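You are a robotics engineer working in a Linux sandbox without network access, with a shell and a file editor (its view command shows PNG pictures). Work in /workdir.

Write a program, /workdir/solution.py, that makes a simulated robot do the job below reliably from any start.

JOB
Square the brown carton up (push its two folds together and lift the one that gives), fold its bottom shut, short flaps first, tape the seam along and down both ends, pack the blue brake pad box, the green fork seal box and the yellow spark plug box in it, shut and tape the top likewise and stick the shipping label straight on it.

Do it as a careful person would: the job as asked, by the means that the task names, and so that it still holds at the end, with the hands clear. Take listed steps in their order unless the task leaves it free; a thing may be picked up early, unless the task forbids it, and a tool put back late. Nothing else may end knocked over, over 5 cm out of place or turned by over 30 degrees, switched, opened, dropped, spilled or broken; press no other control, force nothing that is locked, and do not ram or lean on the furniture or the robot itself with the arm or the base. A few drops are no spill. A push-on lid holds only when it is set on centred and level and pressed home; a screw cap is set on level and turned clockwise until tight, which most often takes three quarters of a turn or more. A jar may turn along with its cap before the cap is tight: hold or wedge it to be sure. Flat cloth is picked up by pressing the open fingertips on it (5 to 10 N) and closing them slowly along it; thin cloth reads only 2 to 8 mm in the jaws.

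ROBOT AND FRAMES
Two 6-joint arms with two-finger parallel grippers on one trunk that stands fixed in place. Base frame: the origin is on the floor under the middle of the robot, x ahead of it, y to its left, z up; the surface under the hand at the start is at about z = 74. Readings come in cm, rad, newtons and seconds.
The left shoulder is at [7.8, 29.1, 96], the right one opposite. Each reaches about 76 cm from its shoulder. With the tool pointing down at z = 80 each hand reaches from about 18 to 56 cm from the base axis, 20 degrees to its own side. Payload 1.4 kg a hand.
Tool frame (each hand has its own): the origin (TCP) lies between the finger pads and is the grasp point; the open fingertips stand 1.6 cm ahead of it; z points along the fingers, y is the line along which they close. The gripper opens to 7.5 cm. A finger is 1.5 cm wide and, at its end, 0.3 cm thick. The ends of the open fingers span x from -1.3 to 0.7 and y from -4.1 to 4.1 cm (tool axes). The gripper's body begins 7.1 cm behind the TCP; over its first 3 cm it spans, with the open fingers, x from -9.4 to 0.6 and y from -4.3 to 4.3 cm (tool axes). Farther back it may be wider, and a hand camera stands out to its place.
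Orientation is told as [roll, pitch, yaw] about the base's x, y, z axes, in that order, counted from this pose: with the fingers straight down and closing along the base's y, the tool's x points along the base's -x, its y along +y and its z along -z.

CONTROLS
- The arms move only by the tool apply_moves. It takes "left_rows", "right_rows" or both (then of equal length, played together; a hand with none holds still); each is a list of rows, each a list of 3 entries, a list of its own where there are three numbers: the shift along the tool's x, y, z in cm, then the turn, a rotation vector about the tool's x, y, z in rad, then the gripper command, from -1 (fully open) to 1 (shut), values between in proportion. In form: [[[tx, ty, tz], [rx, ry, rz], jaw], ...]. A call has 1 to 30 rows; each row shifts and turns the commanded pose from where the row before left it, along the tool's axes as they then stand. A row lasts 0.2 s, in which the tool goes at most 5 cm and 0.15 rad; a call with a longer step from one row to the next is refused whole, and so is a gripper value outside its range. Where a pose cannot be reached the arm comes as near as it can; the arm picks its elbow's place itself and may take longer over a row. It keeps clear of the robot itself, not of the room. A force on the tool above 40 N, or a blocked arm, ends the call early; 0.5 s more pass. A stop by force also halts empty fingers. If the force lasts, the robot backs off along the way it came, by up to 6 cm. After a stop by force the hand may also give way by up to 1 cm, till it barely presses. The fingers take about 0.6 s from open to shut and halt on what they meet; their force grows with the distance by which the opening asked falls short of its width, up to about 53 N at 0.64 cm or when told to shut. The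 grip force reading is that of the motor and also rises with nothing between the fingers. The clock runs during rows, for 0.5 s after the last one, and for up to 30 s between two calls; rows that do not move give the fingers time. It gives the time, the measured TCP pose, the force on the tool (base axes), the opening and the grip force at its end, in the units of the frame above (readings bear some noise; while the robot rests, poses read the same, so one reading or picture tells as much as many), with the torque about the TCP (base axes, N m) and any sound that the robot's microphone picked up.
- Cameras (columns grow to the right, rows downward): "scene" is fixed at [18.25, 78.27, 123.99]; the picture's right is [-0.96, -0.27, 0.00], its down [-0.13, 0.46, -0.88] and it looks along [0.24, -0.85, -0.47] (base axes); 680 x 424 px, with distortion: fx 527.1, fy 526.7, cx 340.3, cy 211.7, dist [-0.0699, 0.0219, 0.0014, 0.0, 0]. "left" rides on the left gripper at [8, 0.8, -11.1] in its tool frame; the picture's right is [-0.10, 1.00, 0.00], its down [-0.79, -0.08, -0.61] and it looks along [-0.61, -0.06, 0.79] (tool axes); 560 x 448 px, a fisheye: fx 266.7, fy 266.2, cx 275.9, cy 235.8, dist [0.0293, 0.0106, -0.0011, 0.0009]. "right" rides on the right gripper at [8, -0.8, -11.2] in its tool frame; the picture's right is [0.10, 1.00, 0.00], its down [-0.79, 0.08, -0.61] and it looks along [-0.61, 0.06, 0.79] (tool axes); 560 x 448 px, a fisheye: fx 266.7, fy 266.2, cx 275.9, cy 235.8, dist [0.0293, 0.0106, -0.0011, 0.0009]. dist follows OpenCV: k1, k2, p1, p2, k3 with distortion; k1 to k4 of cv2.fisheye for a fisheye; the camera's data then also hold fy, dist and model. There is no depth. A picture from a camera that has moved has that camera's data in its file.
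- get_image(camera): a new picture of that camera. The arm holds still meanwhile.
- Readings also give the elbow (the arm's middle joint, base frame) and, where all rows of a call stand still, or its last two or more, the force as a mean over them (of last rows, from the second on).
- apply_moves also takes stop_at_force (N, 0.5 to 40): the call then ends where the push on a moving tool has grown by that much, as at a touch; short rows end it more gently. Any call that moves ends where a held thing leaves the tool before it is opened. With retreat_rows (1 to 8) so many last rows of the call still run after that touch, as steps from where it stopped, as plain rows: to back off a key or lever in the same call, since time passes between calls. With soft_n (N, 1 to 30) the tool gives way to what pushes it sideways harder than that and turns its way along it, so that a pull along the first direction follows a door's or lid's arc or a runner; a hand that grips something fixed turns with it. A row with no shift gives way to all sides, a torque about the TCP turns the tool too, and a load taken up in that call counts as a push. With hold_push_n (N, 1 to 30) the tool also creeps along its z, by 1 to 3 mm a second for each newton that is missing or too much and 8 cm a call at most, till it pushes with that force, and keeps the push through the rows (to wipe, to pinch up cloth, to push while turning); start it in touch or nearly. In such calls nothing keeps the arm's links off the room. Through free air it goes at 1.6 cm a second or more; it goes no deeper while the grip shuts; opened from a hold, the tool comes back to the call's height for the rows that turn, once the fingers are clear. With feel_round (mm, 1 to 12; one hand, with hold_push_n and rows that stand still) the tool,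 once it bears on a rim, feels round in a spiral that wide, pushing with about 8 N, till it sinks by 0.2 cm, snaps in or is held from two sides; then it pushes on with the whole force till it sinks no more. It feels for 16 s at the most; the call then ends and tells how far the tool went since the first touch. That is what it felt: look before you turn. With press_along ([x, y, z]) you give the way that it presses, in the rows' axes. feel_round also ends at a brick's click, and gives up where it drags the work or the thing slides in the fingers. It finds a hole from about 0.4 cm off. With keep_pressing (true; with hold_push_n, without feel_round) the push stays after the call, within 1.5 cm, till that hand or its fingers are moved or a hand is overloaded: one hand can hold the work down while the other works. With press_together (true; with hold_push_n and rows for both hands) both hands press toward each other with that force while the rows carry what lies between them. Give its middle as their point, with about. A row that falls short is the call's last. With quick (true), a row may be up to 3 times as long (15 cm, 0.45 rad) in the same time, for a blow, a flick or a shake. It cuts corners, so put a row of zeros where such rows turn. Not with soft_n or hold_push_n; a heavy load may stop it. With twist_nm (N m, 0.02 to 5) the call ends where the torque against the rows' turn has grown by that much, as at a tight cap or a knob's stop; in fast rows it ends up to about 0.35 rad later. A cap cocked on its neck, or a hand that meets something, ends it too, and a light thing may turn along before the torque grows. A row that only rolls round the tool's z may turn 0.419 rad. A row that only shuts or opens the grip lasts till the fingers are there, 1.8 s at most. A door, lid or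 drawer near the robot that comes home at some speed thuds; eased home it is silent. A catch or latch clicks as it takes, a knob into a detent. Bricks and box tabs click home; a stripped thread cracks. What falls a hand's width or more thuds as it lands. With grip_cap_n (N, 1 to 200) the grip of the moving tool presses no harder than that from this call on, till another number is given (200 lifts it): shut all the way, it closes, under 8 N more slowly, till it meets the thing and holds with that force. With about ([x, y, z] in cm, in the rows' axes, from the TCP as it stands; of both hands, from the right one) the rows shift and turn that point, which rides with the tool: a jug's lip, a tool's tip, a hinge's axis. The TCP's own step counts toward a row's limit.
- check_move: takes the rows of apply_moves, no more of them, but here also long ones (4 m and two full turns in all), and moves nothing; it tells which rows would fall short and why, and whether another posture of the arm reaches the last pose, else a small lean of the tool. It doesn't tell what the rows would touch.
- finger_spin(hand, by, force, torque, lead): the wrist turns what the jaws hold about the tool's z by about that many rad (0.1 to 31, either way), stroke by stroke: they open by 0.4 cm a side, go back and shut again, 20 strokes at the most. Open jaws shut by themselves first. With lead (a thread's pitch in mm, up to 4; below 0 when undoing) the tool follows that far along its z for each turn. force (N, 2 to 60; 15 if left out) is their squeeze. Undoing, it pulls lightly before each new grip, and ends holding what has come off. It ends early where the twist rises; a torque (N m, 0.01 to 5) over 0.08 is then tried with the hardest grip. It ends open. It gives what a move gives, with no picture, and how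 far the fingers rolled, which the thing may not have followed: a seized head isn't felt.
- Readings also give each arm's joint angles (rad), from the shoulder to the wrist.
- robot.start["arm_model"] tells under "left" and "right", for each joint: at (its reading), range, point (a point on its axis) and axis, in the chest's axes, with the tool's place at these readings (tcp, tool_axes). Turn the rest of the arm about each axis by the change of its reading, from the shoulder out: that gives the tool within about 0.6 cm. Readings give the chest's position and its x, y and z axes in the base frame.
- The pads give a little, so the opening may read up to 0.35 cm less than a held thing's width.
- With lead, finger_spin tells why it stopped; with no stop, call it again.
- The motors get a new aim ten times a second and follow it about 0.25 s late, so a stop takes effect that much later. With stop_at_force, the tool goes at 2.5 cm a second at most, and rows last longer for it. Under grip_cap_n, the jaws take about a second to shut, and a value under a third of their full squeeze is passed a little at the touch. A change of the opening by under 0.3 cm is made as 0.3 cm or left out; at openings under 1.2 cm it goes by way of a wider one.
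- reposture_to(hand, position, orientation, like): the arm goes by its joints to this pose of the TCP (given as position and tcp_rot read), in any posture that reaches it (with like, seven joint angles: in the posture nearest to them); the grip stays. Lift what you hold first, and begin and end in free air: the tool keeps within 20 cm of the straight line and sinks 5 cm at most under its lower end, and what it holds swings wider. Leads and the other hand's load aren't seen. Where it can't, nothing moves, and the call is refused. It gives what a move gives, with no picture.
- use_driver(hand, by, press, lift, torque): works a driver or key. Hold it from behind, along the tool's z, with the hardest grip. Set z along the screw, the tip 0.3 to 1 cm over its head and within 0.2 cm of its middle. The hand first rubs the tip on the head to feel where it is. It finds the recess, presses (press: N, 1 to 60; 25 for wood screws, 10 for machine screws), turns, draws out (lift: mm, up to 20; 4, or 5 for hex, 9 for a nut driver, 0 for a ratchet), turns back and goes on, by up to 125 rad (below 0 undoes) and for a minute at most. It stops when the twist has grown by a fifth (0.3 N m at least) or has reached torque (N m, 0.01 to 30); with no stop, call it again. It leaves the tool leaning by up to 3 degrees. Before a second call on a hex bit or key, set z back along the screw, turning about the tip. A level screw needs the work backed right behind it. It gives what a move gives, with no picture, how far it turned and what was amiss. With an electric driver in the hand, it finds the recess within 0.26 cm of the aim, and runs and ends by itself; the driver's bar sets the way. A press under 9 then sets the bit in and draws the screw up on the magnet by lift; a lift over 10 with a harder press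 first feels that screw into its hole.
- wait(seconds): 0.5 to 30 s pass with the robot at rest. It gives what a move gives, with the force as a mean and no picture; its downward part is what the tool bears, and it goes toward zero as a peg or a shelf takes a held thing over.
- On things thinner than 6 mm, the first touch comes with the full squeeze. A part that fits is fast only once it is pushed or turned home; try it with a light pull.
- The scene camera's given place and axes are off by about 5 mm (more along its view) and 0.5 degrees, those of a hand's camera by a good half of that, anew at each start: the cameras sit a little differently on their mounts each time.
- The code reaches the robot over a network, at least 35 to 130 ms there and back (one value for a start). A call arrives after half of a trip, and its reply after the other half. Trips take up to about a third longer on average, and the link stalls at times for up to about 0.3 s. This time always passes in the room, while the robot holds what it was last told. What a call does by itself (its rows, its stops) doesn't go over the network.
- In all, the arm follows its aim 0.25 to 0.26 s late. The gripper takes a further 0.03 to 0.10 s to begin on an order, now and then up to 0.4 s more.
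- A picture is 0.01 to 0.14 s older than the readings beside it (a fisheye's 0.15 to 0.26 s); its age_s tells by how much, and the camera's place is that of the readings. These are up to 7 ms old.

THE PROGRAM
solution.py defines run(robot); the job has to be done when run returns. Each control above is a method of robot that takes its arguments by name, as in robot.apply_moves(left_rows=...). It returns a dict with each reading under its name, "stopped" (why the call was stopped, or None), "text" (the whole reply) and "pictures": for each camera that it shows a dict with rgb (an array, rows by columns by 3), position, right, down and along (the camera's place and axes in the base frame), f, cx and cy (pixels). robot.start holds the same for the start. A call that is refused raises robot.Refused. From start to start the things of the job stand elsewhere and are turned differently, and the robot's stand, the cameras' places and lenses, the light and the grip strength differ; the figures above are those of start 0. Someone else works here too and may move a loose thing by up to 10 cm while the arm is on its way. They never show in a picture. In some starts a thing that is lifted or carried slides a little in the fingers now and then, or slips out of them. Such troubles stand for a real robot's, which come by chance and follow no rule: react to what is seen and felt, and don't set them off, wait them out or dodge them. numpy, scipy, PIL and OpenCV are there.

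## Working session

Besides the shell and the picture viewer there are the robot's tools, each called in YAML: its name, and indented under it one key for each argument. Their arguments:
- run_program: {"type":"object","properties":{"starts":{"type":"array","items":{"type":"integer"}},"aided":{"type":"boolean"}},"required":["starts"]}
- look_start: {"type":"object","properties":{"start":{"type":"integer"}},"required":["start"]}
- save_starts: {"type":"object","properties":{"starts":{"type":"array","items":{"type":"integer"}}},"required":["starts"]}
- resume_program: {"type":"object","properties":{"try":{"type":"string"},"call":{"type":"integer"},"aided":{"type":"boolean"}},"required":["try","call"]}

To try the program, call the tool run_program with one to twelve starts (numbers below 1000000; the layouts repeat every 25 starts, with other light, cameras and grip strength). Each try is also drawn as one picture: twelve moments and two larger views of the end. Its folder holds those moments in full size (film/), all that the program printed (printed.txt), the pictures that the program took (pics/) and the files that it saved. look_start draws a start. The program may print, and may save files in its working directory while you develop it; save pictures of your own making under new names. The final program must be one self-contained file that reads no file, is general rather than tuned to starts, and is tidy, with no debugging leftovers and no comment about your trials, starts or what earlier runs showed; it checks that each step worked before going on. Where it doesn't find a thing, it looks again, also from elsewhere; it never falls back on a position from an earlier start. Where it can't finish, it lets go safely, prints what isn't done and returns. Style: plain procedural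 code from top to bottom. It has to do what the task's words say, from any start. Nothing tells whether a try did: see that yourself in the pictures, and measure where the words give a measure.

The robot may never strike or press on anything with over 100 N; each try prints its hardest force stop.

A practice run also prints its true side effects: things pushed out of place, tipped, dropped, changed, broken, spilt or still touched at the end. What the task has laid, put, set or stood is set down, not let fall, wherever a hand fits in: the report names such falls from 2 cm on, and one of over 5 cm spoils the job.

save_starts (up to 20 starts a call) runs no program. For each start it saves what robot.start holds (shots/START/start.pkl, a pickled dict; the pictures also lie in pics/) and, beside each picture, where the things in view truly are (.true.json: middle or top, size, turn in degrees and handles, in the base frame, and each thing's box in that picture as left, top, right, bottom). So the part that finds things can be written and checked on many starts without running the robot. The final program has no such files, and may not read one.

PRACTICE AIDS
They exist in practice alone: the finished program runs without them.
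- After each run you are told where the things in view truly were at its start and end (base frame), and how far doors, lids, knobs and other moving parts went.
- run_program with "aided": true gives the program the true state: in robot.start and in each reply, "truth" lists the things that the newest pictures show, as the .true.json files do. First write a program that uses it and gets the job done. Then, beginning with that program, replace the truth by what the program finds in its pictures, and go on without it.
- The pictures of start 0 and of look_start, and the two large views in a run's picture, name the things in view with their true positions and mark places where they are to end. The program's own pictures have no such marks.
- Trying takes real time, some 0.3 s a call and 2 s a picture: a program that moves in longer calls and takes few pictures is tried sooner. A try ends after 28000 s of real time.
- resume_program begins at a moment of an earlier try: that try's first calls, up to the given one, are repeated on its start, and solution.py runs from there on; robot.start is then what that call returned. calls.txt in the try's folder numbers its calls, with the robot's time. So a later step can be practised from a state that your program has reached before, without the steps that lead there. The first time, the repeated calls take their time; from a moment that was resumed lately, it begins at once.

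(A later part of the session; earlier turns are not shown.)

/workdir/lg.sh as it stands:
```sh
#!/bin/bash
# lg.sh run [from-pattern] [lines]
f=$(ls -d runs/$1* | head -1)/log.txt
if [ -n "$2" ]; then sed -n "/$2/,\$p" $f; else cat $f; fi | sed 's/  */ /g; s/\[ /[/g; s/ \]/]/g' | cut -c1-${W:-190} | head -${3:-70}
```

```bash
cd /workdir; cat src/c_plan.py src/y_run.py src/z_dev.py dev/p1.py dev/flip2.py; cat go.sh mk.sh
```

```text
# ---------------------------------------------------------------- planning

ROBOT = [block((-15, 15.5), (-40, 40), (60, 89)), block((-8, 5), (-5, 5), (89, 170))]
SHOULDER = {"left": block((3, 9), (27, 33), (89, 98)), "right": block((3, 9), (-33, -27), (89, 98))}
PARK = {"left": (vec(27, 36, 100), tool(15, 15)), "right": (vec(27, -44, 100), tool(-25, 15))}


def filled(parts, step):
    """Points all through convex sets of points."""
    points = np.vstack([np.linspace(a, b, int(norm(b - a) / 0.7) + 2) for part in parts for i, a in enumerate(part) for b in part[:i]])
    return points[np.unique(np.round(points / step), axis=0, return_index=True)[1]]


@functools.lru_cache(None)
def skin(gap):
    """Points all over the hand, in the tool's axes."""
    parts = hand_parts((np.zeros(3), np.eye(3)), gap)
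    return np.vstack([filled(parts[:2], 1.3), filled(parts[2:], 2.0), *parts])


def figure(hand, goal, gap=None):
    """Points of the arm and the hand (as it is, or empty at this opening); the thickness at each; the room wanted round each;
    the margin to the joints' limits."""
    q, margin = solve(hand, goal)
    knees = skeleton(hand, q)
    gap, held = (max(S.gap[hand], opening(hand) * bool(S.thing[hand])), S.held[hand]) if gap is None else (gap, S.held[hand][:0])
    own = np.vstack([skin(round(gap, 1)), held])
    arm = np.vstack([np.linspace(a, b, n) for a, b, n in zip(knees, knees[1:], (9, 2, 9, 3, 2))])
    wanted = np.r_[np.clip((1.6 - own[:, 2]) / 7, 0.25, 1.5), np.full(len(arm), 2.0)]
    wanted[len(own) - len(held):len(own)] = 1.0
    return np.vstack([goal[0] + own @ goal[1].T, arm]), np.r_[np.zeros(len(own)), np.full(len(arm), 4.0)], wanted, margin


def other(hand):
    return HANDS[hand == "left"]


def surroundings(*but):
    return ROBOT + [b for name, blocks in S.room.items() if name not in but for b in blocks]


def ease(hand, goal, blocks, gap=None, beside=None, touching=False, berth=0.0):
    """How freely the arm stands at a pose: 1 or more is ample, below 0 it is out of reach or hits something.
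    Where it is touching, the fingertips do not count. Where it is only passing, with a berth, the joints' limits do not."""
    points, thick, wanted, margin = figure(hand, goal, gap)
    if margin < 0.03:
        return (margin - 0.03) * 10 - 1
    keep = wanted > 0.25 if touching else wanted > 0
    points, thick, wanted = points[keep], thick[keep], np.maximum(wanted[keep], berth)
    near = [b for b in blocks if norm(b[0] - goal[0]) < norm(b[2]) + 45] or ROBOT
    free = min(((clearance(points, near) - thick) / wanted).min(), (margin - 0.03) / 0.22 + 9 * (berth > 0),
               (clearance(points[thick == 0], [SHOULDER[hand]]).min() - 3.5) / 2.5)
    if beside is not None:
        mine, theirs = ((np.arange(len(t)) % 2 == 0) | (t > 0) for t in (thick, beside[1]))
        gaps = cdist(points[mine], beside[0][theirs]) - 1.5 * (thick[mine, None] + beside[1][theirs])
        free = min(free, gaps.min() / 2.5)
    return free


def choose(judge, middle, spread, tries=400, dear=0.1):
    """The numbers near middle for which the worst of the eases that judge yields is best, and that ease."""
    middle, spread, rng = np.array(middle, float), np.array(spread, float), np.random.default_rng(0)
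    best, worth, worst = middle, -np.inf, None
    for k in range(tries):
        noise = spread * rng.normal(size=middle.shape) * (k > 0)
        x = middle + noise if k < tries / 3 else best + noise * 0.08 ** (k / tries) * (rng.random(middle.shape) < 0.6)
        cost, low = dear * np.mean(((x - middle) / spread) ** 2), 1.0
        for value in judge(x) if low - cost > worth else ():
            low = min(low, value)
            if low - cost <= worth:
                break
        if low - cost > worth:
            best, worth, worst = x, low - cost, low
    return best, worst


def decide(what, judge, middle, spread, least=-0.3):
    x, worst = choose(judge, middle, spread)
    log("decide", what, x, round(float(worst), 2))
    if worst < least:
        raise Trouble(f"there is no room to {what}")
    return x


def mate(hand):
    return figure(other(hand), S.aim[other(hand)])


def plan(what, hand, pose_at, keys, blocks_at, gap_at, seeds, spread, beside_at=None):
    """Plan how a hand goes through pose_at(numbers, t), with numbers chosen at the keys of t, the first key first.
    The search begins at each of the seeds. Gives route(t)."""
    spread, (blocks_at, beside_at) = np.array(spread, float), map(functools.lru_cache(None), (blocks_at, beside_at or (lambda t: mate(hand))))
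    free = lambda x, t: ease(hand, pose_at(x, t), blocks_at(t), gap_at(t), beside_at(t), touching=True)
    low, found = -np.inf, None
    for first in sorted((choose(lambda x: [free(x, keys[0])], seed, spread, 200) for seed in seeds), key=lambda f: -f[1]):
        chosen, worst = {}, 1.0
        for t in keys:
            near = min(chosen, key=lambda k: abs(k - t), default=t)
            start = chosen.get(near, first[0])
            chosen[t], value = choose(lambda x: (free(*a) for a in ((x, t), ((x + start) / 2, (t + near) / 2))), start, spread / 1.5, 300)
            worst = min(worst, value)
        low, found = max((low, found), (worst, chosen), key=lambda f: f[0])
        if low > 0.7:
            break
    log("plan", what, round(float(low), 2), *[f"{t:.0f}:{found[t].round().astype(int).tolist()}" for t in sorted(found)])
    if low < -0.2:
        raise Trouble(f"there is no room to {what}")
    ts = sorted(found)
    return lambda t: pose_at(vec(*(np.interp(t, ts, column) for column in np.array([found[k] for k in ts]).T)), t)


def leaning(x):
    """Tool axes from a tilt about x, a tilt about y and a heading."""
    return turn((x[0], x[1], 0)) @ tool(x[2])


def outward(hand, place, pitch, *more, spins=(0, 90, -90)):
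    """Seeds for leaning that point a hand away from its shoulder."""
    yaw = heading(place - (6, 30 * side_of(hand), 0))
    return [vec(pitch * sin(yaw), -pitch * cos(yaw), yaw + spin, *more) for spin in spins]


def find_way(free, q0, q1, enough):
    """Joint angles that lead from q0 to q1 with each measure of free(q) enough, or near the ends no less than there; or None."""
    e0, e1 = free(q0) - 0.05, free(q1) - 0.05
    fits = lambda q: np.all(free(q) >= np.minimum(enough, np.minimum(e0 + 3 * np.abs(q - q0).max(), e1 + 3 * np.abs(q - q1).max())))

    def clear(a, b):
        n = int(np.abs(b - a).max() / 0.06) + 2
        return all(fits(a + (b - a) * t) for t in sorted(np.arange(1, n) / n, key=lambda t: (t * 7.3) % 1))

    if clear(q0, q1):
        return [q0, q1]
    rng, trees = np.random.default_rng(0), ([[q0]], [[q1]])
    for k in range(1200):
        mine, theirs = trees[k % 2], trees[1 - k % 2]
        branch = mine[rng.integers(len(mine))]
        q = branch[-1] + rng.normal(size=6) * vec(0.2, 0.3, 0.25, 0.3, 0.3, 0.5) * rng.uniform(0.3, 1.6)
        if np.all((q > LIMITS[:, 0] + 0.1) & (q < LIMITS[:, 1] - 0.1)) and q[2] > CRANK + 0.3 and free(q).min() > enough and clear(branch[-1], q):
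            mine.append(branch + [q])
            near = min(theirs, key=lambda b: norm(b[-1] - q))
            if clear(q, near[-1]):
                way = (mine[-1] + near[::-1])[::1 - 2 * (k % 2)]
                for i in range(len(way) - 2, 0, -1):
                    if clear(way[i - 1], way[i + 1]):
                        del way[i]
                return way
    return None


def travel(hand, goal, gap=None):
    """Go through free air to a pose, round whatever stands in the way: by a wide berth if there is room for one."""
    blocks, beside = surroundings(), mate(hand)
    q0, (q1, margin) = solve(hand, S.aim[hand])[0], solve(hand, goal)
    if margin < 0.01:
        log("REACH", hand, q1, goal[0])
        raise Trouble(f"a place is out of the {hand} hand's reach")
    for berths, enough in (((0.25, 2.5), 1.15), ((0.25, 1.2), 1.15), ((0.25,), 0.5)):
        free = lambda q: vec(*(min(ease(hand, calibrated(hand, q, S.cal[hand]), blocks, g, beside, berth=b) for g in {None, gap}) for b in berths))
        way = find_way(free, q0, q1, enough)
        if way:
            break
        log('   no way', hand, berths, free(q0), free(q1))
    else:
        raise Trouble(f"the {hand} hand finds no free way")
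    path = [calibrated(hand, q, S.cal[hand]) for a, b in zip(way, way[1:])
            for q in np.linspace(a, b, int(np.abs(b - a).max() / 0.075) + 3)[1:]]
    play({hand: path + [goal]}, gap=None if gap is None else {hand: gap})
    regain(hand)


def make_room(hand, *goals):
    """Park the other hand if it is in the way of these poses."""
    if min(ease(hand, goal, ROBOT, OPEN, mate(hand)) - ease(hand, goal, ROBOT, OPEN) for goal in goals) < -0.01:
        travel(other(hand), PARK[other(hand)])


def approach(hand, goal, gap=None, point=TIP):
    """Travel to a pose and come to rest there, ready to push with a point of the tool."""
    travel(hand, goal, gap)
    S.push[hand] = (np.zeros(3), point)
    settle(hand)


def empty_hands():
    """The hands that carry nothing, the one that reaches farther across first."""
    return sorted((hand for hand in HANDS if not S.thing[hand]), key=lambda hand: side_of(hand) * (S.aim[hand][0][1] + 15))


def let_go():
    """Where a hand is near something: stop pushing, open it if it carries nothing, and draw it back a little."""
    near = [hand for hand in HANDS if np.any(S.push[hand][0]) or ease(hand, pose(hand), surroundings()[len(ROBOT):], berth=5) < 1]
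    for hand in sorted(near, key=opening, reverse=True):
        with contextlib.suppress(Trouble):
            p, R = pose(hand)
            move(n=4, push={hand: np.zeros(3)}, gap={} if S.thing[hand] else {hand: min(OPEN, opening(hand) + 2)}, **{hand: (p, R)})
            ways = [(p + far * unit(way), R) for far in (5, 2.5) for way in (-R[:, 2], EZ - R[:, 2], EZ, EZ - EX)]
            move(v=1, **{hand: max(ways, key=lambda goal: min(0.3, ease(hand, goal, surroundings("carton"), None, mate(hand), berth=0.25)))})


def attempt(step, *args, tries=4):
    """Do a step; where it goes wrong, let go and begin it afresh."""
    for left in reversed(range(tries)):
        try:
            log("==", step.__name__, *[a for a in args if np.ndim(a) == 0] if not any(isinstance(a, tuple) for a in args) else "")
            return step(*args)
        except Trouble as trouble:
            log("TROUBLE", trouble)
            let_go()
            if not left:
                raise
            for hand in empty_hands() if left < tries - 1 else ():
                with contextlib.suppress(Trouble):
                    travel(hand, PARK[hand])


def foremost(normal, R, gap=0.0):
    """The point of the fingertips that first meets a face (tool axes)."""
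    corners = TIP + np.array([(x, y * (gap / 2 + 0.3), 0) for x in (-0.8, 0.8) for y in (-1, 1)])
    heights = corners @ R.T @ normal
    weights = np.exp((heights.min() - heights) / 0.15)
    return weights @ corners / weights.sum()


def fingertips(place, normal, R, gap=0.0):
    """The pose in which the fingertips touch a face at a place."""
    return at(place, R, foremost(normal, R, gap))


# ---------------------------------------------------------------- the job

def get_ready():
    """Calibrate, find the things, choose places for the carton, and set the gun down out of its way."""
    flat = S.spot["flat"] = calibrate()
    x, y = flat[:2]
    S.spot["corner"] = vec(x - 15, y - 63, 0)
    note_carton(lying(*flat, 2), (2, STRAIGHT, STRAIGHT))
    S.room["table"] = [block((x - 20, 120), (-130, 80), (60, TABLE))]
    S.room["leaflet"] = [block((x + 23, 120), (y - 35, y + 30), (TABLE, TABLE + 24))]
    S.room["unseen"] = [block((x - 20, 120), (-130, 80), (TABLE, TABLE + 8))]
    attempt(seek_tray, x - 2, y + 30)
    attempt(seek_label)
    attempt(seek_gun, x + 3, y - 39)
    del S.room["unseen"]
    S.spot["work"], S.spot["turning"] = free_place(max(46, x - 5), -23, 125, 18), free_place(max(44, x - 7), -18, 92, 25)
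    S.spot["rest"] = gun_rest(flat); log('spots', *[f'{k} {S.spot[k].round()}' for k in ('work', 'turning', 'gun', 'rest')])
    attempt(move_gun, S.spot["rest"])


def turn_upright():
    attempt(tip_over, 0)
    stand_up()


def label_carton():
    attempt(stick_label)
    check_label()


def tidy_up():
    """Set down a box that is still held, put the gun back and draw the hands clear."""
    for hand in HANDS:
        if S.thing[hand] in BOXES:
            attempt(hand_on, hand, S.thing[hand])
    if "home" in S.spot:
        travel("left", PARK["left"])
        attempt(move_gun, S.spot["home"])
    for hand in HANDS:
        attempt(travel, hand, PARK[hand])


JOB = [("find the things", get_ready),
       ("square the carton up", lambda: attempt(square_up, itertools.cycle((1.0, 0.7, 1.3)), tries=6)),
       ("stand it on its top", stand_up),
       ("fold its bottom shut", lambda: fold_flaps(152)),
       ("tape its bottom", lambda: attempt(tape, 5.8)),
       ("turn it upright", turn_upright),
       *((f"pack the {name} box", functools.partial(attempt, pack, name)) for name in BOXES),
       ("fold its top shut", lambda: fold_flaps(148)),
       ("tape its top", lambda: attempt(tape, 4.9)),
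       ("stick the label on", label_carton)]


def run(robot):
    begin(robot)
    for k, (_, step) in enumerate(JOB):
        try:
            step()
        except (Trouble, robot.Refused) as trouble:
            print(f"Stopped, as {trouble}. Not done:", ", ".join(what for what, _ in JOB[k:]))
            let_go()
            break
    try:
        tidy_up()
    except (Trouble, robot.Refused) as trouble:
        print(f"Stopped, as {trouble}. Not done: put the tape gun back and draw the hands clear")


# ---- development helpers
import pickle, base64
np.set_printoptions(precision=2, suppress=True, linewidth=190)


def log(*a):
    with open('log.txt', 'a') as f:
        print(*a, file=f)


class Counter:
    def __init__(s, robot, n=0):
        s.r, s.n, s.start, s.Refused = robot, n, robot.start, robot.Refused
    def __getattr__(s, k):
        f = getattr(s.r, k)
        def g(*a, **kw):
            s.n += 1
            return f(*a, **kw)
        return g


def trail(h):
    return '%.1f/%.0f' % (norm(S.cmd[h][0] - reading(h)[0]), norm(turn_of(S.cmd[h][1].T @ reading(h)[1])))


def log_reply():
    t = [l for l in S.last['text'].split('\n') if not re.match(r'(left_|right_|time|chest|truth|left joints allow|right joints allow)', l) and l.strip()]
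    t = [l for l in t if not l.startswith('stops so far')]
    if t or S.last['stopped']:
        log('   !!', getattr(S.robot, 'n', ''), [trail(h) for h in HANDS], ' | '.join(t)[:220])


def truth(reply=None):
    return {t["name"].replace('brown carton ', ''): t for t in (reply or S.last).get("truth", [])}


def th(tag, hands=HANDS, point=TIP):
    T = truth()
    c = T.get('brown carton') or dict(centre=0, yaw=0, tilt=0)
    ab = lambda k: ''.join(w[0] for w in k.split())[:2]
    log(f'{tag:7s}#{getattr(S.robot, "n", "")}', c['centre'], c['yaw'], c['tilt'], ' '.join(f"{ab(k)}={t['now']:.0f}" for k, t in sorted(T.items(), key=lambda k: k[0].split()[::-1]) if 'now' in t and abs(t['now']) > 0.6 and k not in ('back wall',) and not (k == 'right wall' and 'left wall' in T)),
        *[f"{h[0].upper()}{where(h, point).round(1)} e{(where(h, point) - S.aim[h][0] - S.aim[h][1] @ point).round(1)} F{np.round(S.last[h + '_contact_force']).astype(int)} g{opening(h):.1f} d{trail(h)}" for h in hands])
    return (T.get('left wall') or T.get('right wall') or {}).get('now')


def checkpoint(name, **extra):
    st = {k: v for k, v in vars(S).items() if not k.startswith('__') and k not in ('robot', 'last')}
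    pickle.dump((S.robot.n, st, extra), open(f'ck_{name}.pkl', 'wb'))
    log('checkpoint', name, 'call', S.robot.n)


def restore(robot):
    n, st, extra = pickle.loads(base64.b64decode(CHECKPOINT))
    for k, v in st.items():
        setattr(S, k, v)
    S.robot, S.last = Counter(robot, n), robot.start
    return extra


def shot(name, tag):
    cam = look(name)
    pickle.dump({k: v for k, v in cam.items() if k not in ('tint',)} | {'free': cam['free'].astype(np.uint8), 'hand': {h: pose(h) for h in HANDS}, 'white': S.white.get(name), 'truth': truth()}, open(f'p_{tag}.pkl', 'wb'))
    cv2.imwrite(f'p_{tag}.png', cam['rgb'][:, :, ::-1])
    return cam


def keep(cam, tag):
    pickle.dump({k: v for k, v in cam.items() if k not in ('tint',)} | {'free': cam['free'].astype(np.uint8), 'hand': {h: pose(h) for h in HANDS}, 'white': S.white.get(cam['name']), 'truth': truth(), 'cal': dict(S.cal)}, open(f'p_{tag}.pkl', 'wb'))
    cv2.imwrite(f'p_{tag}.png', cam['rgb'][:, :, ::-1])


def dev_carton(place, shape):
    T = truth(); B = panels(place, *shape)
    walls = np.array([t['centre'] for k, t in T.items() if re.fullmatch(r'\w+ wall|brown carton', k)])
    if not len(walls): return ()
    mine = np.array([b[0] for b in B[::3]]); d = cdist(walls, mine)
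    return 'err', (mine[d.argmin(1)] - walls).mean(0), 'spread %.2f' % np.std(mine[d.argmin(1)] - walls, axis=0).max(), 'sq', (T.get('left wall') or T.get('right wall') or {}).get('now')


_look = look
def look(name):
    cam = _look(name)
    meta = {k: v for k, v in cam.items() if k not in ('tint', 'rgb', 'free')} | dict(
        free=np.packbits(cam['free'] > 0.5), png=cv2.imencode('.png', cam['rgb'], [cv2.IMWRITE_PNG_COMPRESSION, 1])[1], white=np.log((cam['rgb'][0,0,[0,2]]+10.)/(cam['rgb'][0,0,1]+10.))-cam['tint'][0,0], truth=truth(), hand={h: pose(h) for h in HANDS}, n=getattr(S.robot, 'n', 0),
        state={k: getattr(S, k) for k in ('cal', 'room', 'spot', 'place', 'shape', 'thing', 'grip')}, gaps={h: opening(h) for h in HANDS})
    with open('cams.pkl', 'ab') as f:
        pickle.dump(meta, f)
    return cam


def lab(tag, hands=HANDS):
    log(f'{tag:7s}#{S.robot.n}', *[f"{h[0].upper()}{where(h).round(1)} e{miss(h).round(1)} F{np.round(S.last[h + '_contact_force']).astype(int)} g{opening(h):.1f}" for h in hands],
        *[f"{t['centre']} yaw {t['yaw']} tilt {t['tilt']} {t['foot_top_z']}" for k, t in truth().items() if k == 'shipping label'], truth().get('brown carton', {}).get('centre'))

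NAMES = 'ready square stand folded taped upright blue green yellow topfolded toptaped label home'.split()


def run(robot):
    todo = dict(zip(NAMES, [s for _, s in JOB] + [tidy_up])); names = NAMES
    if 'CHECKPOINT' in globals():
        restore(robot); S.spot.setdefault('corner', S.spot['flat'] - (15, 63, 0)); names = names[names.index(FROM) + 1:]
    else:
        begin(Counter(robot))
    for name in names:
        try:
            todo[name]()
        except Trouble as t:
            log('FAILED', name, t); print('FAILED', name, t); return
        checkpoint(name)
        if name == globals().get('STOP'): return

def spoil(length=26.5, steep=60):
    """Take the overturned gun loosely by its handle's end, raise that till the gun hangs, swing it on, and lay it down the right way up.
    The numbers are where its handle comes to lie, the hand's pitch at the start, the top and the end, and its lean at the start."""
    middle, yaw = within(upright(*S.spot["gun"], 0), -9, HANDLE[1], 0), S.spot["gun"][2]
    rolled = 180 * (abs(wrap(yaw - heading(middle - (6, -30, 0)))) > 90)
    first = lambda x: handle_grip(vec(-length, HANDLE[1], 0), x[3], rolled, x[6])
    grip = lambda angle, lean: (vec(-length * cos(angle), -HANDLE[1], length * sin(angle)), tool(0, lean, 180 - rolled))
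    laying = lambda x, angle: gripping(upright(*handle_at(x[:3]), GUN_HIGH), grip(angle, np.interp(angle, (0, steep), (x[5], x[4] + 90 - steep))))
    top = lambda x: gripping(upright(*handle_at(x[:3]), GUN_HIGH), grip(steep, x[4]), 5)

    def raising(x, angle):
        start = gripping(upright(*S.spot["gun"], GUN_HIGH), first(x))
        p, R = between(start, top(x), 1 - cos(angle))
        return vec(*p[:2], start[0][2] + (top(x)[0][2] - start[0][2]) * sin(angle)), R

    blocks, things = surroundings("gun"), surroundings("gun", "table")

    def judge(x):
        yield ease("right", top(x), blocks, 2.2)
        yield gun_room(handle_at(x[:3]), things)
        for goal in (raising(x, 0), shifted(raising(x, 0), 6 * EZ), laying(x, 0), shifted(laying(x, 0), 6 * EZ)):
            yield ease("right", goal, blocks, OPEN)
        for goal in (raising(x, 35), raising(x, 65), laying(x, steep), shifted(laying(x, steep), 5 * EZ), laying(x, 30)):
            yield ease("right", goal, blocks, 2.2)

    x = decide("turn the gun over", judge, (*middle[:2], yaw + 180, 0, 0, 0, 0), (6, 6, 35, 25, 25, 25, 12))
    travel("left", PARK["left"])
    grasp_gun(first(x), 12, 1)
    S.grip = grip(0, x[5])
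    carry("right", "gun", load=(2.5, np.zeros(3)))
    play(dict(right=[raising(x, angle) for angle in np.linspace(0, 65, 30)])); th('raised', ['right']); shot('scene', 'raised0')
    carry("right", "gun", load=(4.5, np.zeros(3)))
    play(dict(right=[raising(x, angle) for angle in np.linspace(65, 90, 20)]))
    rest(2); th('hangs', ['right']); shot('right', 'hangs0')
    stay("right", n=6, grip_cap_n=200)
    move(v=1, right=shifted(laying(x, steep), 5 * EZ))
    move(v=0.5, right=laying(x, steep)); th('tilted', ['right']); shot('right', 'tilted0')
    carry("right", "gun", load=(2.5, np.zeros(3)))
    stay("right", n=6, grip_cap_n=12)
    play(dict(right=[laying(x, angle) for angle in np.linspace(steep, 2, 30)])); th('laid', ['right'])
    release_gun(handle_at(x[:3]))



def run(robot):
    restore(robot); S.spot.setdefault('corner', S.spot['flat'] - (15, 63, 0))
    try:
        locate_gun(); spoil(); checkpoint('spoilt')
        attempt(tape, 5.8, tries=2)
    except Trouble as t:
        log('FAILED', t)
#!/bin/bash
# go.sh [run/ck_name.pkl | -] [stop] [extra dev files]
ck=$1; stop=$2; shift 2
if [ "$ck" = "-" ]; then ./mk.sh dev/p1.py "$@"; else f=$(ls runs/${ck%%:*}*/ck_${ck##*:}.pkl | head -1); ./mk.sh -c $f dev/p1.py "$@"; echo "FROM = '${ck##*:}'" >> solution.py; dirname $f; fi
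echo "STOP = '$stop'" >> solution.py
#!/bin/bash
# mk.sh [-c checkpoint.pkl] files...
ck=""; if [ "$1" = "-c" ]; then ck=$2; shift 2; fi
cat src/[a-y]_*.py src/z_dev.py > solution.py
if [ -n "$ck" ]; then echo "CHECKPOINT = '$(base64 -w0 $ck)'" >> solution.py; python3 -c "import pickle;print('resume at call',pickle.load(open('$ck','rb'))[0])"; fi
cat "$@" >> solution.py; python3 -m py_compile solution.py
```

```bash
cd /workdir; cat src/d_find.py | head -110; ls runs | tail -14; ./lg.sh 128_start414 "== tape" 30
```

```text
# ---------------------------------------------------------------- finding the gun, the boxes and the label

# The gun's axes: origin in its roller, x from the handle to the nose, y toward the roll, z along the roller.
GUN = [block((-15.7, -5.1), (0.6, 11.1), (-2.9, 2.9)), block((-6, 1.2), (-1.2, 3.5), (-2.9, 2.9)), block((-29.4, -15), (1.9, 4.5), (-1.6, 1.6))]
HUB, GUN_HIGH = vec(-10.4, 5.85, 2.4), TABLE + 2.9
GUN_RED = [block((-29.3, -16.7), (2.15, 4.25), (-1.35, 1.35))] + [(HUB, rot(EZ, a), vec(3.7, 0.72, 0.05)) for a in np.arange(0, 180, 22.5)]
# Each box's hue, sizes and weight.
BOXES = {"blue": (133, vec(9.5, 5.0, 2.8), 1.7), "green": (-151, vec(7.5, 5.6, 2.6), 0.8), "yellow": (-85, vec(9.0, 2.6, 2.6), 0.6)}
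TRAY_FLOOR, LABEL_HIGH, LABEL = TABLE + 0.4, TABLE + 7.5, vec(11.4, 7.6)


def refine(cams, fields, blocks, x, z, reaches=(12, 8, 5, 3, 3), step=0.8, hiding=()):
    """x, y and heading of a thing that stands level, and the best share of its outline that a picture shows there."""
    x, shares = fit(lambda x: (carried(upright(*x, z), blocks), cams), x, vec(*x), (1.5, 1.5, 8), fields, reaches, step, hiding)
    return x, shares.max()


def around(x, y, reach):
    return x - reach, x + reach, y - reach, y + reach


def mirrored(blocks, up):
    """The gun's blocks as it lies: the right way up (1) or overturned (-1)."""
    return carried((np.zeros(3), np.diag([1, up, up])), blocks)


def fit_gun(cam, x, up, reaches=(12, 8, 5, 3, 3)):
    return refine([cam], [hued(cam, RED, 17)], GUN_RED if up > 0 else mirrored(GUN_RED[:1], up), x, GUN_HIGH, reaches)


def find_gun(cam, zone):
    """x, y and heading of the gun on the bench and which way up it lies, or None. Overturned, its plate hides the red hub."""
    red = hued(cam, RED, 17)
    (x, y, yaw), score = best_match([plan_view([cam], [red], TABLE + 3.8, zone)], lambda a, b: [rectangle(a, b, (13, 3), 1.5)], 9, range(0, 180, 5))

    def showing(x, field, part):
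        px = project(cam, filled([corners(*carried(upright(*x, GUN_HIGH), [part]))], 1.0))
        return (sample(field, px) * sample(cam["free"], px)).sum() / (sample(cam["free"], px).sum() + 1)

    hub, roll = (HUB, np.eye(3), vec(2, 2, 0)), (HUB * (1, -1, -0.4), np.eye(3), vec(4.5, 4.5, 1.5))
    for up, field, part, least in ((1, red, hub, 0.7), (-1, cardboard(cam), roll, 0.12)):
        both = [vec(*within(upright(x, y, a, 0), 22.8, -3.2 * up, 0)[:2], a) for a in (yaw, yaw - 180)]
        found, share = fit_gun(cam, max(both, key=lambda x: showing(x, field, part)), up, (20, 12, 8, 5, 3, 3))
        log("gun", up, found, round(float(score), 2), round(float(share), 2), round(float(showing(found, field, part)), 2))
        if share > 0.45 and showing(found, field, part) > least and (up > 0 or score > 0.45 and showing(found, red, *mirrored([hub], -1)) < 0.5):
            return found, up
    return None


def find_tray(cams, zone):
    """The block that the tray and the boxes in it take up."""
    X, Y, value, seen = plan_view(cams, [hued(cam, ORANGE, 12) for cam in cams], TABLE + 1.2, zone)
    count, parts, stats, _ = cv2.connectedComponentsWithStats(np.uint8(seen & (value > 0.5)))
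    if count < 2 or stats[1:, 4].max() < 300:
        return None
    part = parts == 1 + stats[1:, 4].argmax()
    (x, y), size, yaw = cv2.minAreaRect(np.float32(np.column_stack([X[part], Y[part]])))
    log("tray", vec(x, y, yaw), vec(*size))
    return vec(x, y, TABLE + 0.7), rot(EZ, yaw), vec(size[0] / 2 + 0.25, size[1] / 2 + 0.25, 0.7)


def brightness(cam):
    """Each pixel's brightness beside the bench's."""
    light = cam["rgb"][..., 1].astype(np.float32)
    return light / np.percentile(light[(norm(cam["tint"], axis=2) < 0.15) & (cam["free"] > 0) & (light > 90)], 75)


def unlettered(field):
    return cv2.morphologyEx(np.float32(field), cv2.MORPH_CLOSE, np.ones((5, 5)))


def whiteness(cam):
    return np.clip((unlettered(brightness(cam) * (norm(cam["tint"], axis=2) < 0.25)) - 0.5) / 0.6, 0, 1)


def paint(cam, name):
    return unlettered(hued(cam, BOXES[name][0], 14 if name == "yellow" else 25))


def find_box(cam, name, zone, floor=TRAY_FLOOR):
    """x, y and heading of a box and its sizes as it lies, or None. A third of its top is a white band."""
    own = paint(cam, name)
    white, found = whiteness(cam) * (1 - own), []
    for size in (BOXES[name][1], BOXES[name][1][[0, 2, 1]]):
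        views = [plan_view([cam], [field], floor + size[2], zone, 0.25) for field in (own, white)]
        pattern = lambda a, b: [rectangle(a, b - size[1] * middle, size[:2] * (1, part), 0.6) for middle, part in ((1 / 6, 2 / 3), (-1 / 3, 1 / 3))]
        found.append((*best_match(views, pattern, 6, range(0, 360, 5)), size))
    x, score, size = max(found, key=lambda f: f[1])
    x, share = refine([cam], [white], [(-size[1] / 3 * EY, np.eye(3), size * (1 / 2, 1 / 6, 0.004))], x, floor + size[2], (7, 4, 3, 3), 0.4)
    log(name, x, size[1], [round(float(f[1]), 2) for f in found], round(float(share), 2))
    return (x, size) if share > 0.35 and score > 0.4 else None


def find_label(cams, zone):
    """x, y and heading of the label on its dark feeder (away from the end that overhangs), or None."""
    dark = [np.float32(np.clip((0.75 - brightness(cam)) / 0.12, 0, 1) * (norm(cam["tint"], axis=2) < 0.45)) for cam in cams]
    white = [whiteness(cam) for cam in cams]
    pattern = lambda a, b: [rectangle(a, b, (10.4, 6.6), 0), 1.0 * (rectangle(a, b, (12.4, 8.6), 1.4) < 0) * (a > -2.8)]
    x, score = best_match([plan_view(cams, fields, LABEL_HIGH, zone) for fields in (white, dark)], pattern, 10, range(-60, 61, 4))
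    x, share = refine(cams, white, [(np.zeros(3), np.eye(3), vec(*LABEL, 0.02) / 2)], x, LABEL_HIGH, (8, 5, 3, 3), 0.5)
    log("label", x, round(float(score), 2), round(float(share), 2))
    return x if share > 0.45 and score > 0.2 else None


# ---------------------------------------------------------------- finding the carton

def cardboard(cam):
    """1 where the picture shows the carton or tape."""
126_start338
127_start328
128_start402
128_start404
128_start405
128_start406
128_start407
128_start408
128_start410
128_start411
128_start412
128_start414
128_start415
128_start417
== tape 5.8
carton [0.02 0. -0.37 92.77 48.8 48.38] [0.93 0.59 0.95] [0.97 0.91 0.99] err [0.15 0.52 0.] spread 0.12 sq 88.0
gun 1 [59.28 -66.52 19.54] 0.84 0.74 0.97
gun again [-0.06 -0.38 -0.69] 0.7843137254901961
gun #405 [40.8, -27.3, 86.6] -55.0 90 bb=47 fb=47 lb=94 rb=94 ft=1 lw=88 R[40.1 -70. 78.3] e[-0. 0. -0.1] F[0 0 -6] g2.2 d4.8/7
 !! 407 ['0.6/1', '1.5/3'] heard: thud
decide press the flaps shut [49.21] 1.0
 !! 408 ['12.5/22', '1.2/2'] stopped in row 1 (right hand): the held thing left the tool; the commanded pose is now the measured one
regain left True 0.0/0
regain right True 0.1/0
TROUBLE a move was stopped in row 1 (right hand): the held thing left the tool; the commanded pose is now the measured one
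== tape 5.8
put #416 [39.5, -25.2, 86.6] -54.0 90 bb=47 fb=47 lb=94 rb=94 ft=1 lw=88 R[38.9 -69.9 74.] e[-1.3 0.1 -1.4] F[0 0 5] g0.0 d2.6/2
carton [-1.42 2.19 0.99 93.09 48.47 46.43] [0.86 0.76 0.9] [0.97 0.9 0.99] err [0.15 0.49 0.] spread 0.12 sq 88.0
gun 1 [49.44 -54.23 154.34] 0.58 0.33 0.0
gun -1 [46.65 -60.03 154.43] 0.58 0.5 0.33
decide turn the gun over [54.27 -53.91 347.69 -85.24 11.95 65.55 29.66] -1.64
TROUBLE there is no room to turn the gun over
== tape 5.8
carton [0.18 0.06 -1.15 92.72 48.3 47.13] [0.91 0.83 0.89] [0.93 0.93 0.99] err [0.33 0.55 0.] spread 0.08 sq 88.0
gun 1 [50. -53.87 153.61] 0.58 0.35 0.0
gun -1 [47.15 -59.62 153.66] 0.58 0.54 0.25
decide turn the gun over [53.77 -55.21 348.45 -85.8 10.45 65.17 19.5] -1.93
TROUBLE there is no room to turn the gun over
== tape 5.8
carton [-0.04 0.17 0.41 92.57 48.37 47.96] [0.92 0.56 0.94] [0.93 0.92 1.] err [0.29 0.72 0.] spread 0.06 sq 88.0
decide clamp the carton [35. 0. 0. 25.] 1.0
decide clamp the carton [48.44 -3.59 1.47 17.67] 1.0
carton [-0.36 -0.1 0.54 93.34] [0.87 0.76 0.74] [0.96 0.98 0.98] err [-0.07 0.62 0.] spread 0.11 sq 88.0
clamp #458 [39.6, -25.3, 86.6] -54.0 90 bb=47 fb=47 lb=94 rb=94 ft=1 rt=1 lw=90 L[37.5 -7.8 89.2] e[-0. -0.1 0.4] F[-7 11 0] g7.3 d5.3/12 R[55.9 -31.8 89.3] e[0.3 0.1 -0.1] F[9 -8 -1] g7.4 d
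```

```bash
cd /workdir; cat sub.py; cat L.py; cat st.sh; ls runs/128_start414; ls dev | tr '\n' ' '
```

```text
def sub(p,*pairs):
    s=open(p).read()
    for a,b in pairs:
        assert a in s,(p,a); s=s.replace(a,b)
    open(p,'w').write(s)
import glob, json
for _f in sorted(glob.glob('/workdir/src/*.py')): exec(compile(open(_f).read(), _f, 'exec'))
def log(*a): print(*a)
def load(f):
    c=pickle.load(open(f,'rb')); rgb=c['rgb'].astype(np.float32)
    c['tint']=np.log((rgb[...,[0,2]]+10)/(rgb[...,[1]]+10))-c['white']; c['free']=c['free'].astype(np.float32); return c
def draw(c,blocks,col=(0,255,0),im=None,k=2):
    if im is None: im=cv2.resize(c['rgb'][:,:,::-1],None,fx=k,fy=k,interpolation=cv2.INTER_CUBIC)
    P,T=edge_points(blocks,edge_samples(blocks,0.4))
    i,px,n=outline(c,blocks,P,T)
    for p in px: cv2.circle(im,tuple(np.round((p+0.5)*k-0.5).astype(int)),1,col,-1)
    return im
def cams_of(run):
    d=glob.glob(f'/workdir/runs/{run}*')[0]; out={}
    with open(d+'/cams.pkl','rb') as f:
        while True:
            try: c=pickle.load(f)
            except EOFError: break
            out[c['n']]=dict(c,dir=d)
    return out
def full(c):
    import os
    c=dict(c); rgb=cv2.imdecode(c['png'],1); c['rgb']=rgb; rgb=rgb.astype(np.float32)
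    c['tint']=np.log((rgb[...,[0,2]]+10)/(rgb[...,[1]]+10))-c['white']; c['free']=np.unpackbits(c['free']).reshape(rgb.shape[:2]).astype(np.float32)
    for k,v in c['state'].items(): setattr(S,k,v)
    return c
#!/bin/bash
# st.sh RUN : stages and troubles of each try
for d in runs/$1_*; do echo -n "${d#*_start}: "; grep "TROUBLE\|FAILED\|checkpoint" $d/log.txt | sed 's/checkpoint //; s/ call [0-9]*//; s/TROUBLE /!/; s/; the commanded.*//; s/a move was stopped in //' | cut -c1-75 | tr '\n' ';'; echo; done
calls.txt
cams.pkl
ck_folded.pkl
ck_ready.pkl
ck_square.pkl
ck_stand.pkl
film
film.png
log.txt
pics
printed.txt
solution.py
e1.py e10.py e11.py e12.py e13.py e14.py e15.py e16.py e17.py e18.py e19.py e2.py e20.py e21.py e22.py e23.py e24.py e25.py e26.py e27.py e28.py e29.py e3.py e30.py e31.py e32.py e33.py e34.py e35.py e36.py e37.py e38.py e39.py e4.py e40.py e41.py e5.py e6.py e7.py e8.py e9.py f.py flip.py flip2.py flip3.py fric.py g.py h.py lib.py model.py off.py p1.py peek.py room1.py slow.py sq.py sq2.py th.py twist.py why.py why2.py x1.py 
```

```bash
cd /workdir; ls runs/128_start414/film; python3 cv.py 128_start414 >/dev/null 2>&1; cat cv.py | head -30
```

```text
00_0s.png
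01_42s.png
02_121s.png
03_185s.png
04_266s.png
05_403s.png
06_465s.png
07_592s.png
08_666s.png
09_726s.png
10_854s.png
11_888s.png
exec(open('/workdir/L.py').read())
import sys
C=cams_of(sys.argv[1]); print([(k,c['name']) for k,c in C.items()])
ims=[cv2.resize(full(C[int(k)])['rgb'][:,:,::-1],(560,448)) for k in sys.argv[2:]]
while len(ims)%3: ims.append(0*ims[0])
if ims: cv2.imwrite('/workdir/v/a.png',np.vstack([np.hstack(ims[i:i+3]) for i in range(0,len(ims),3)]))
```

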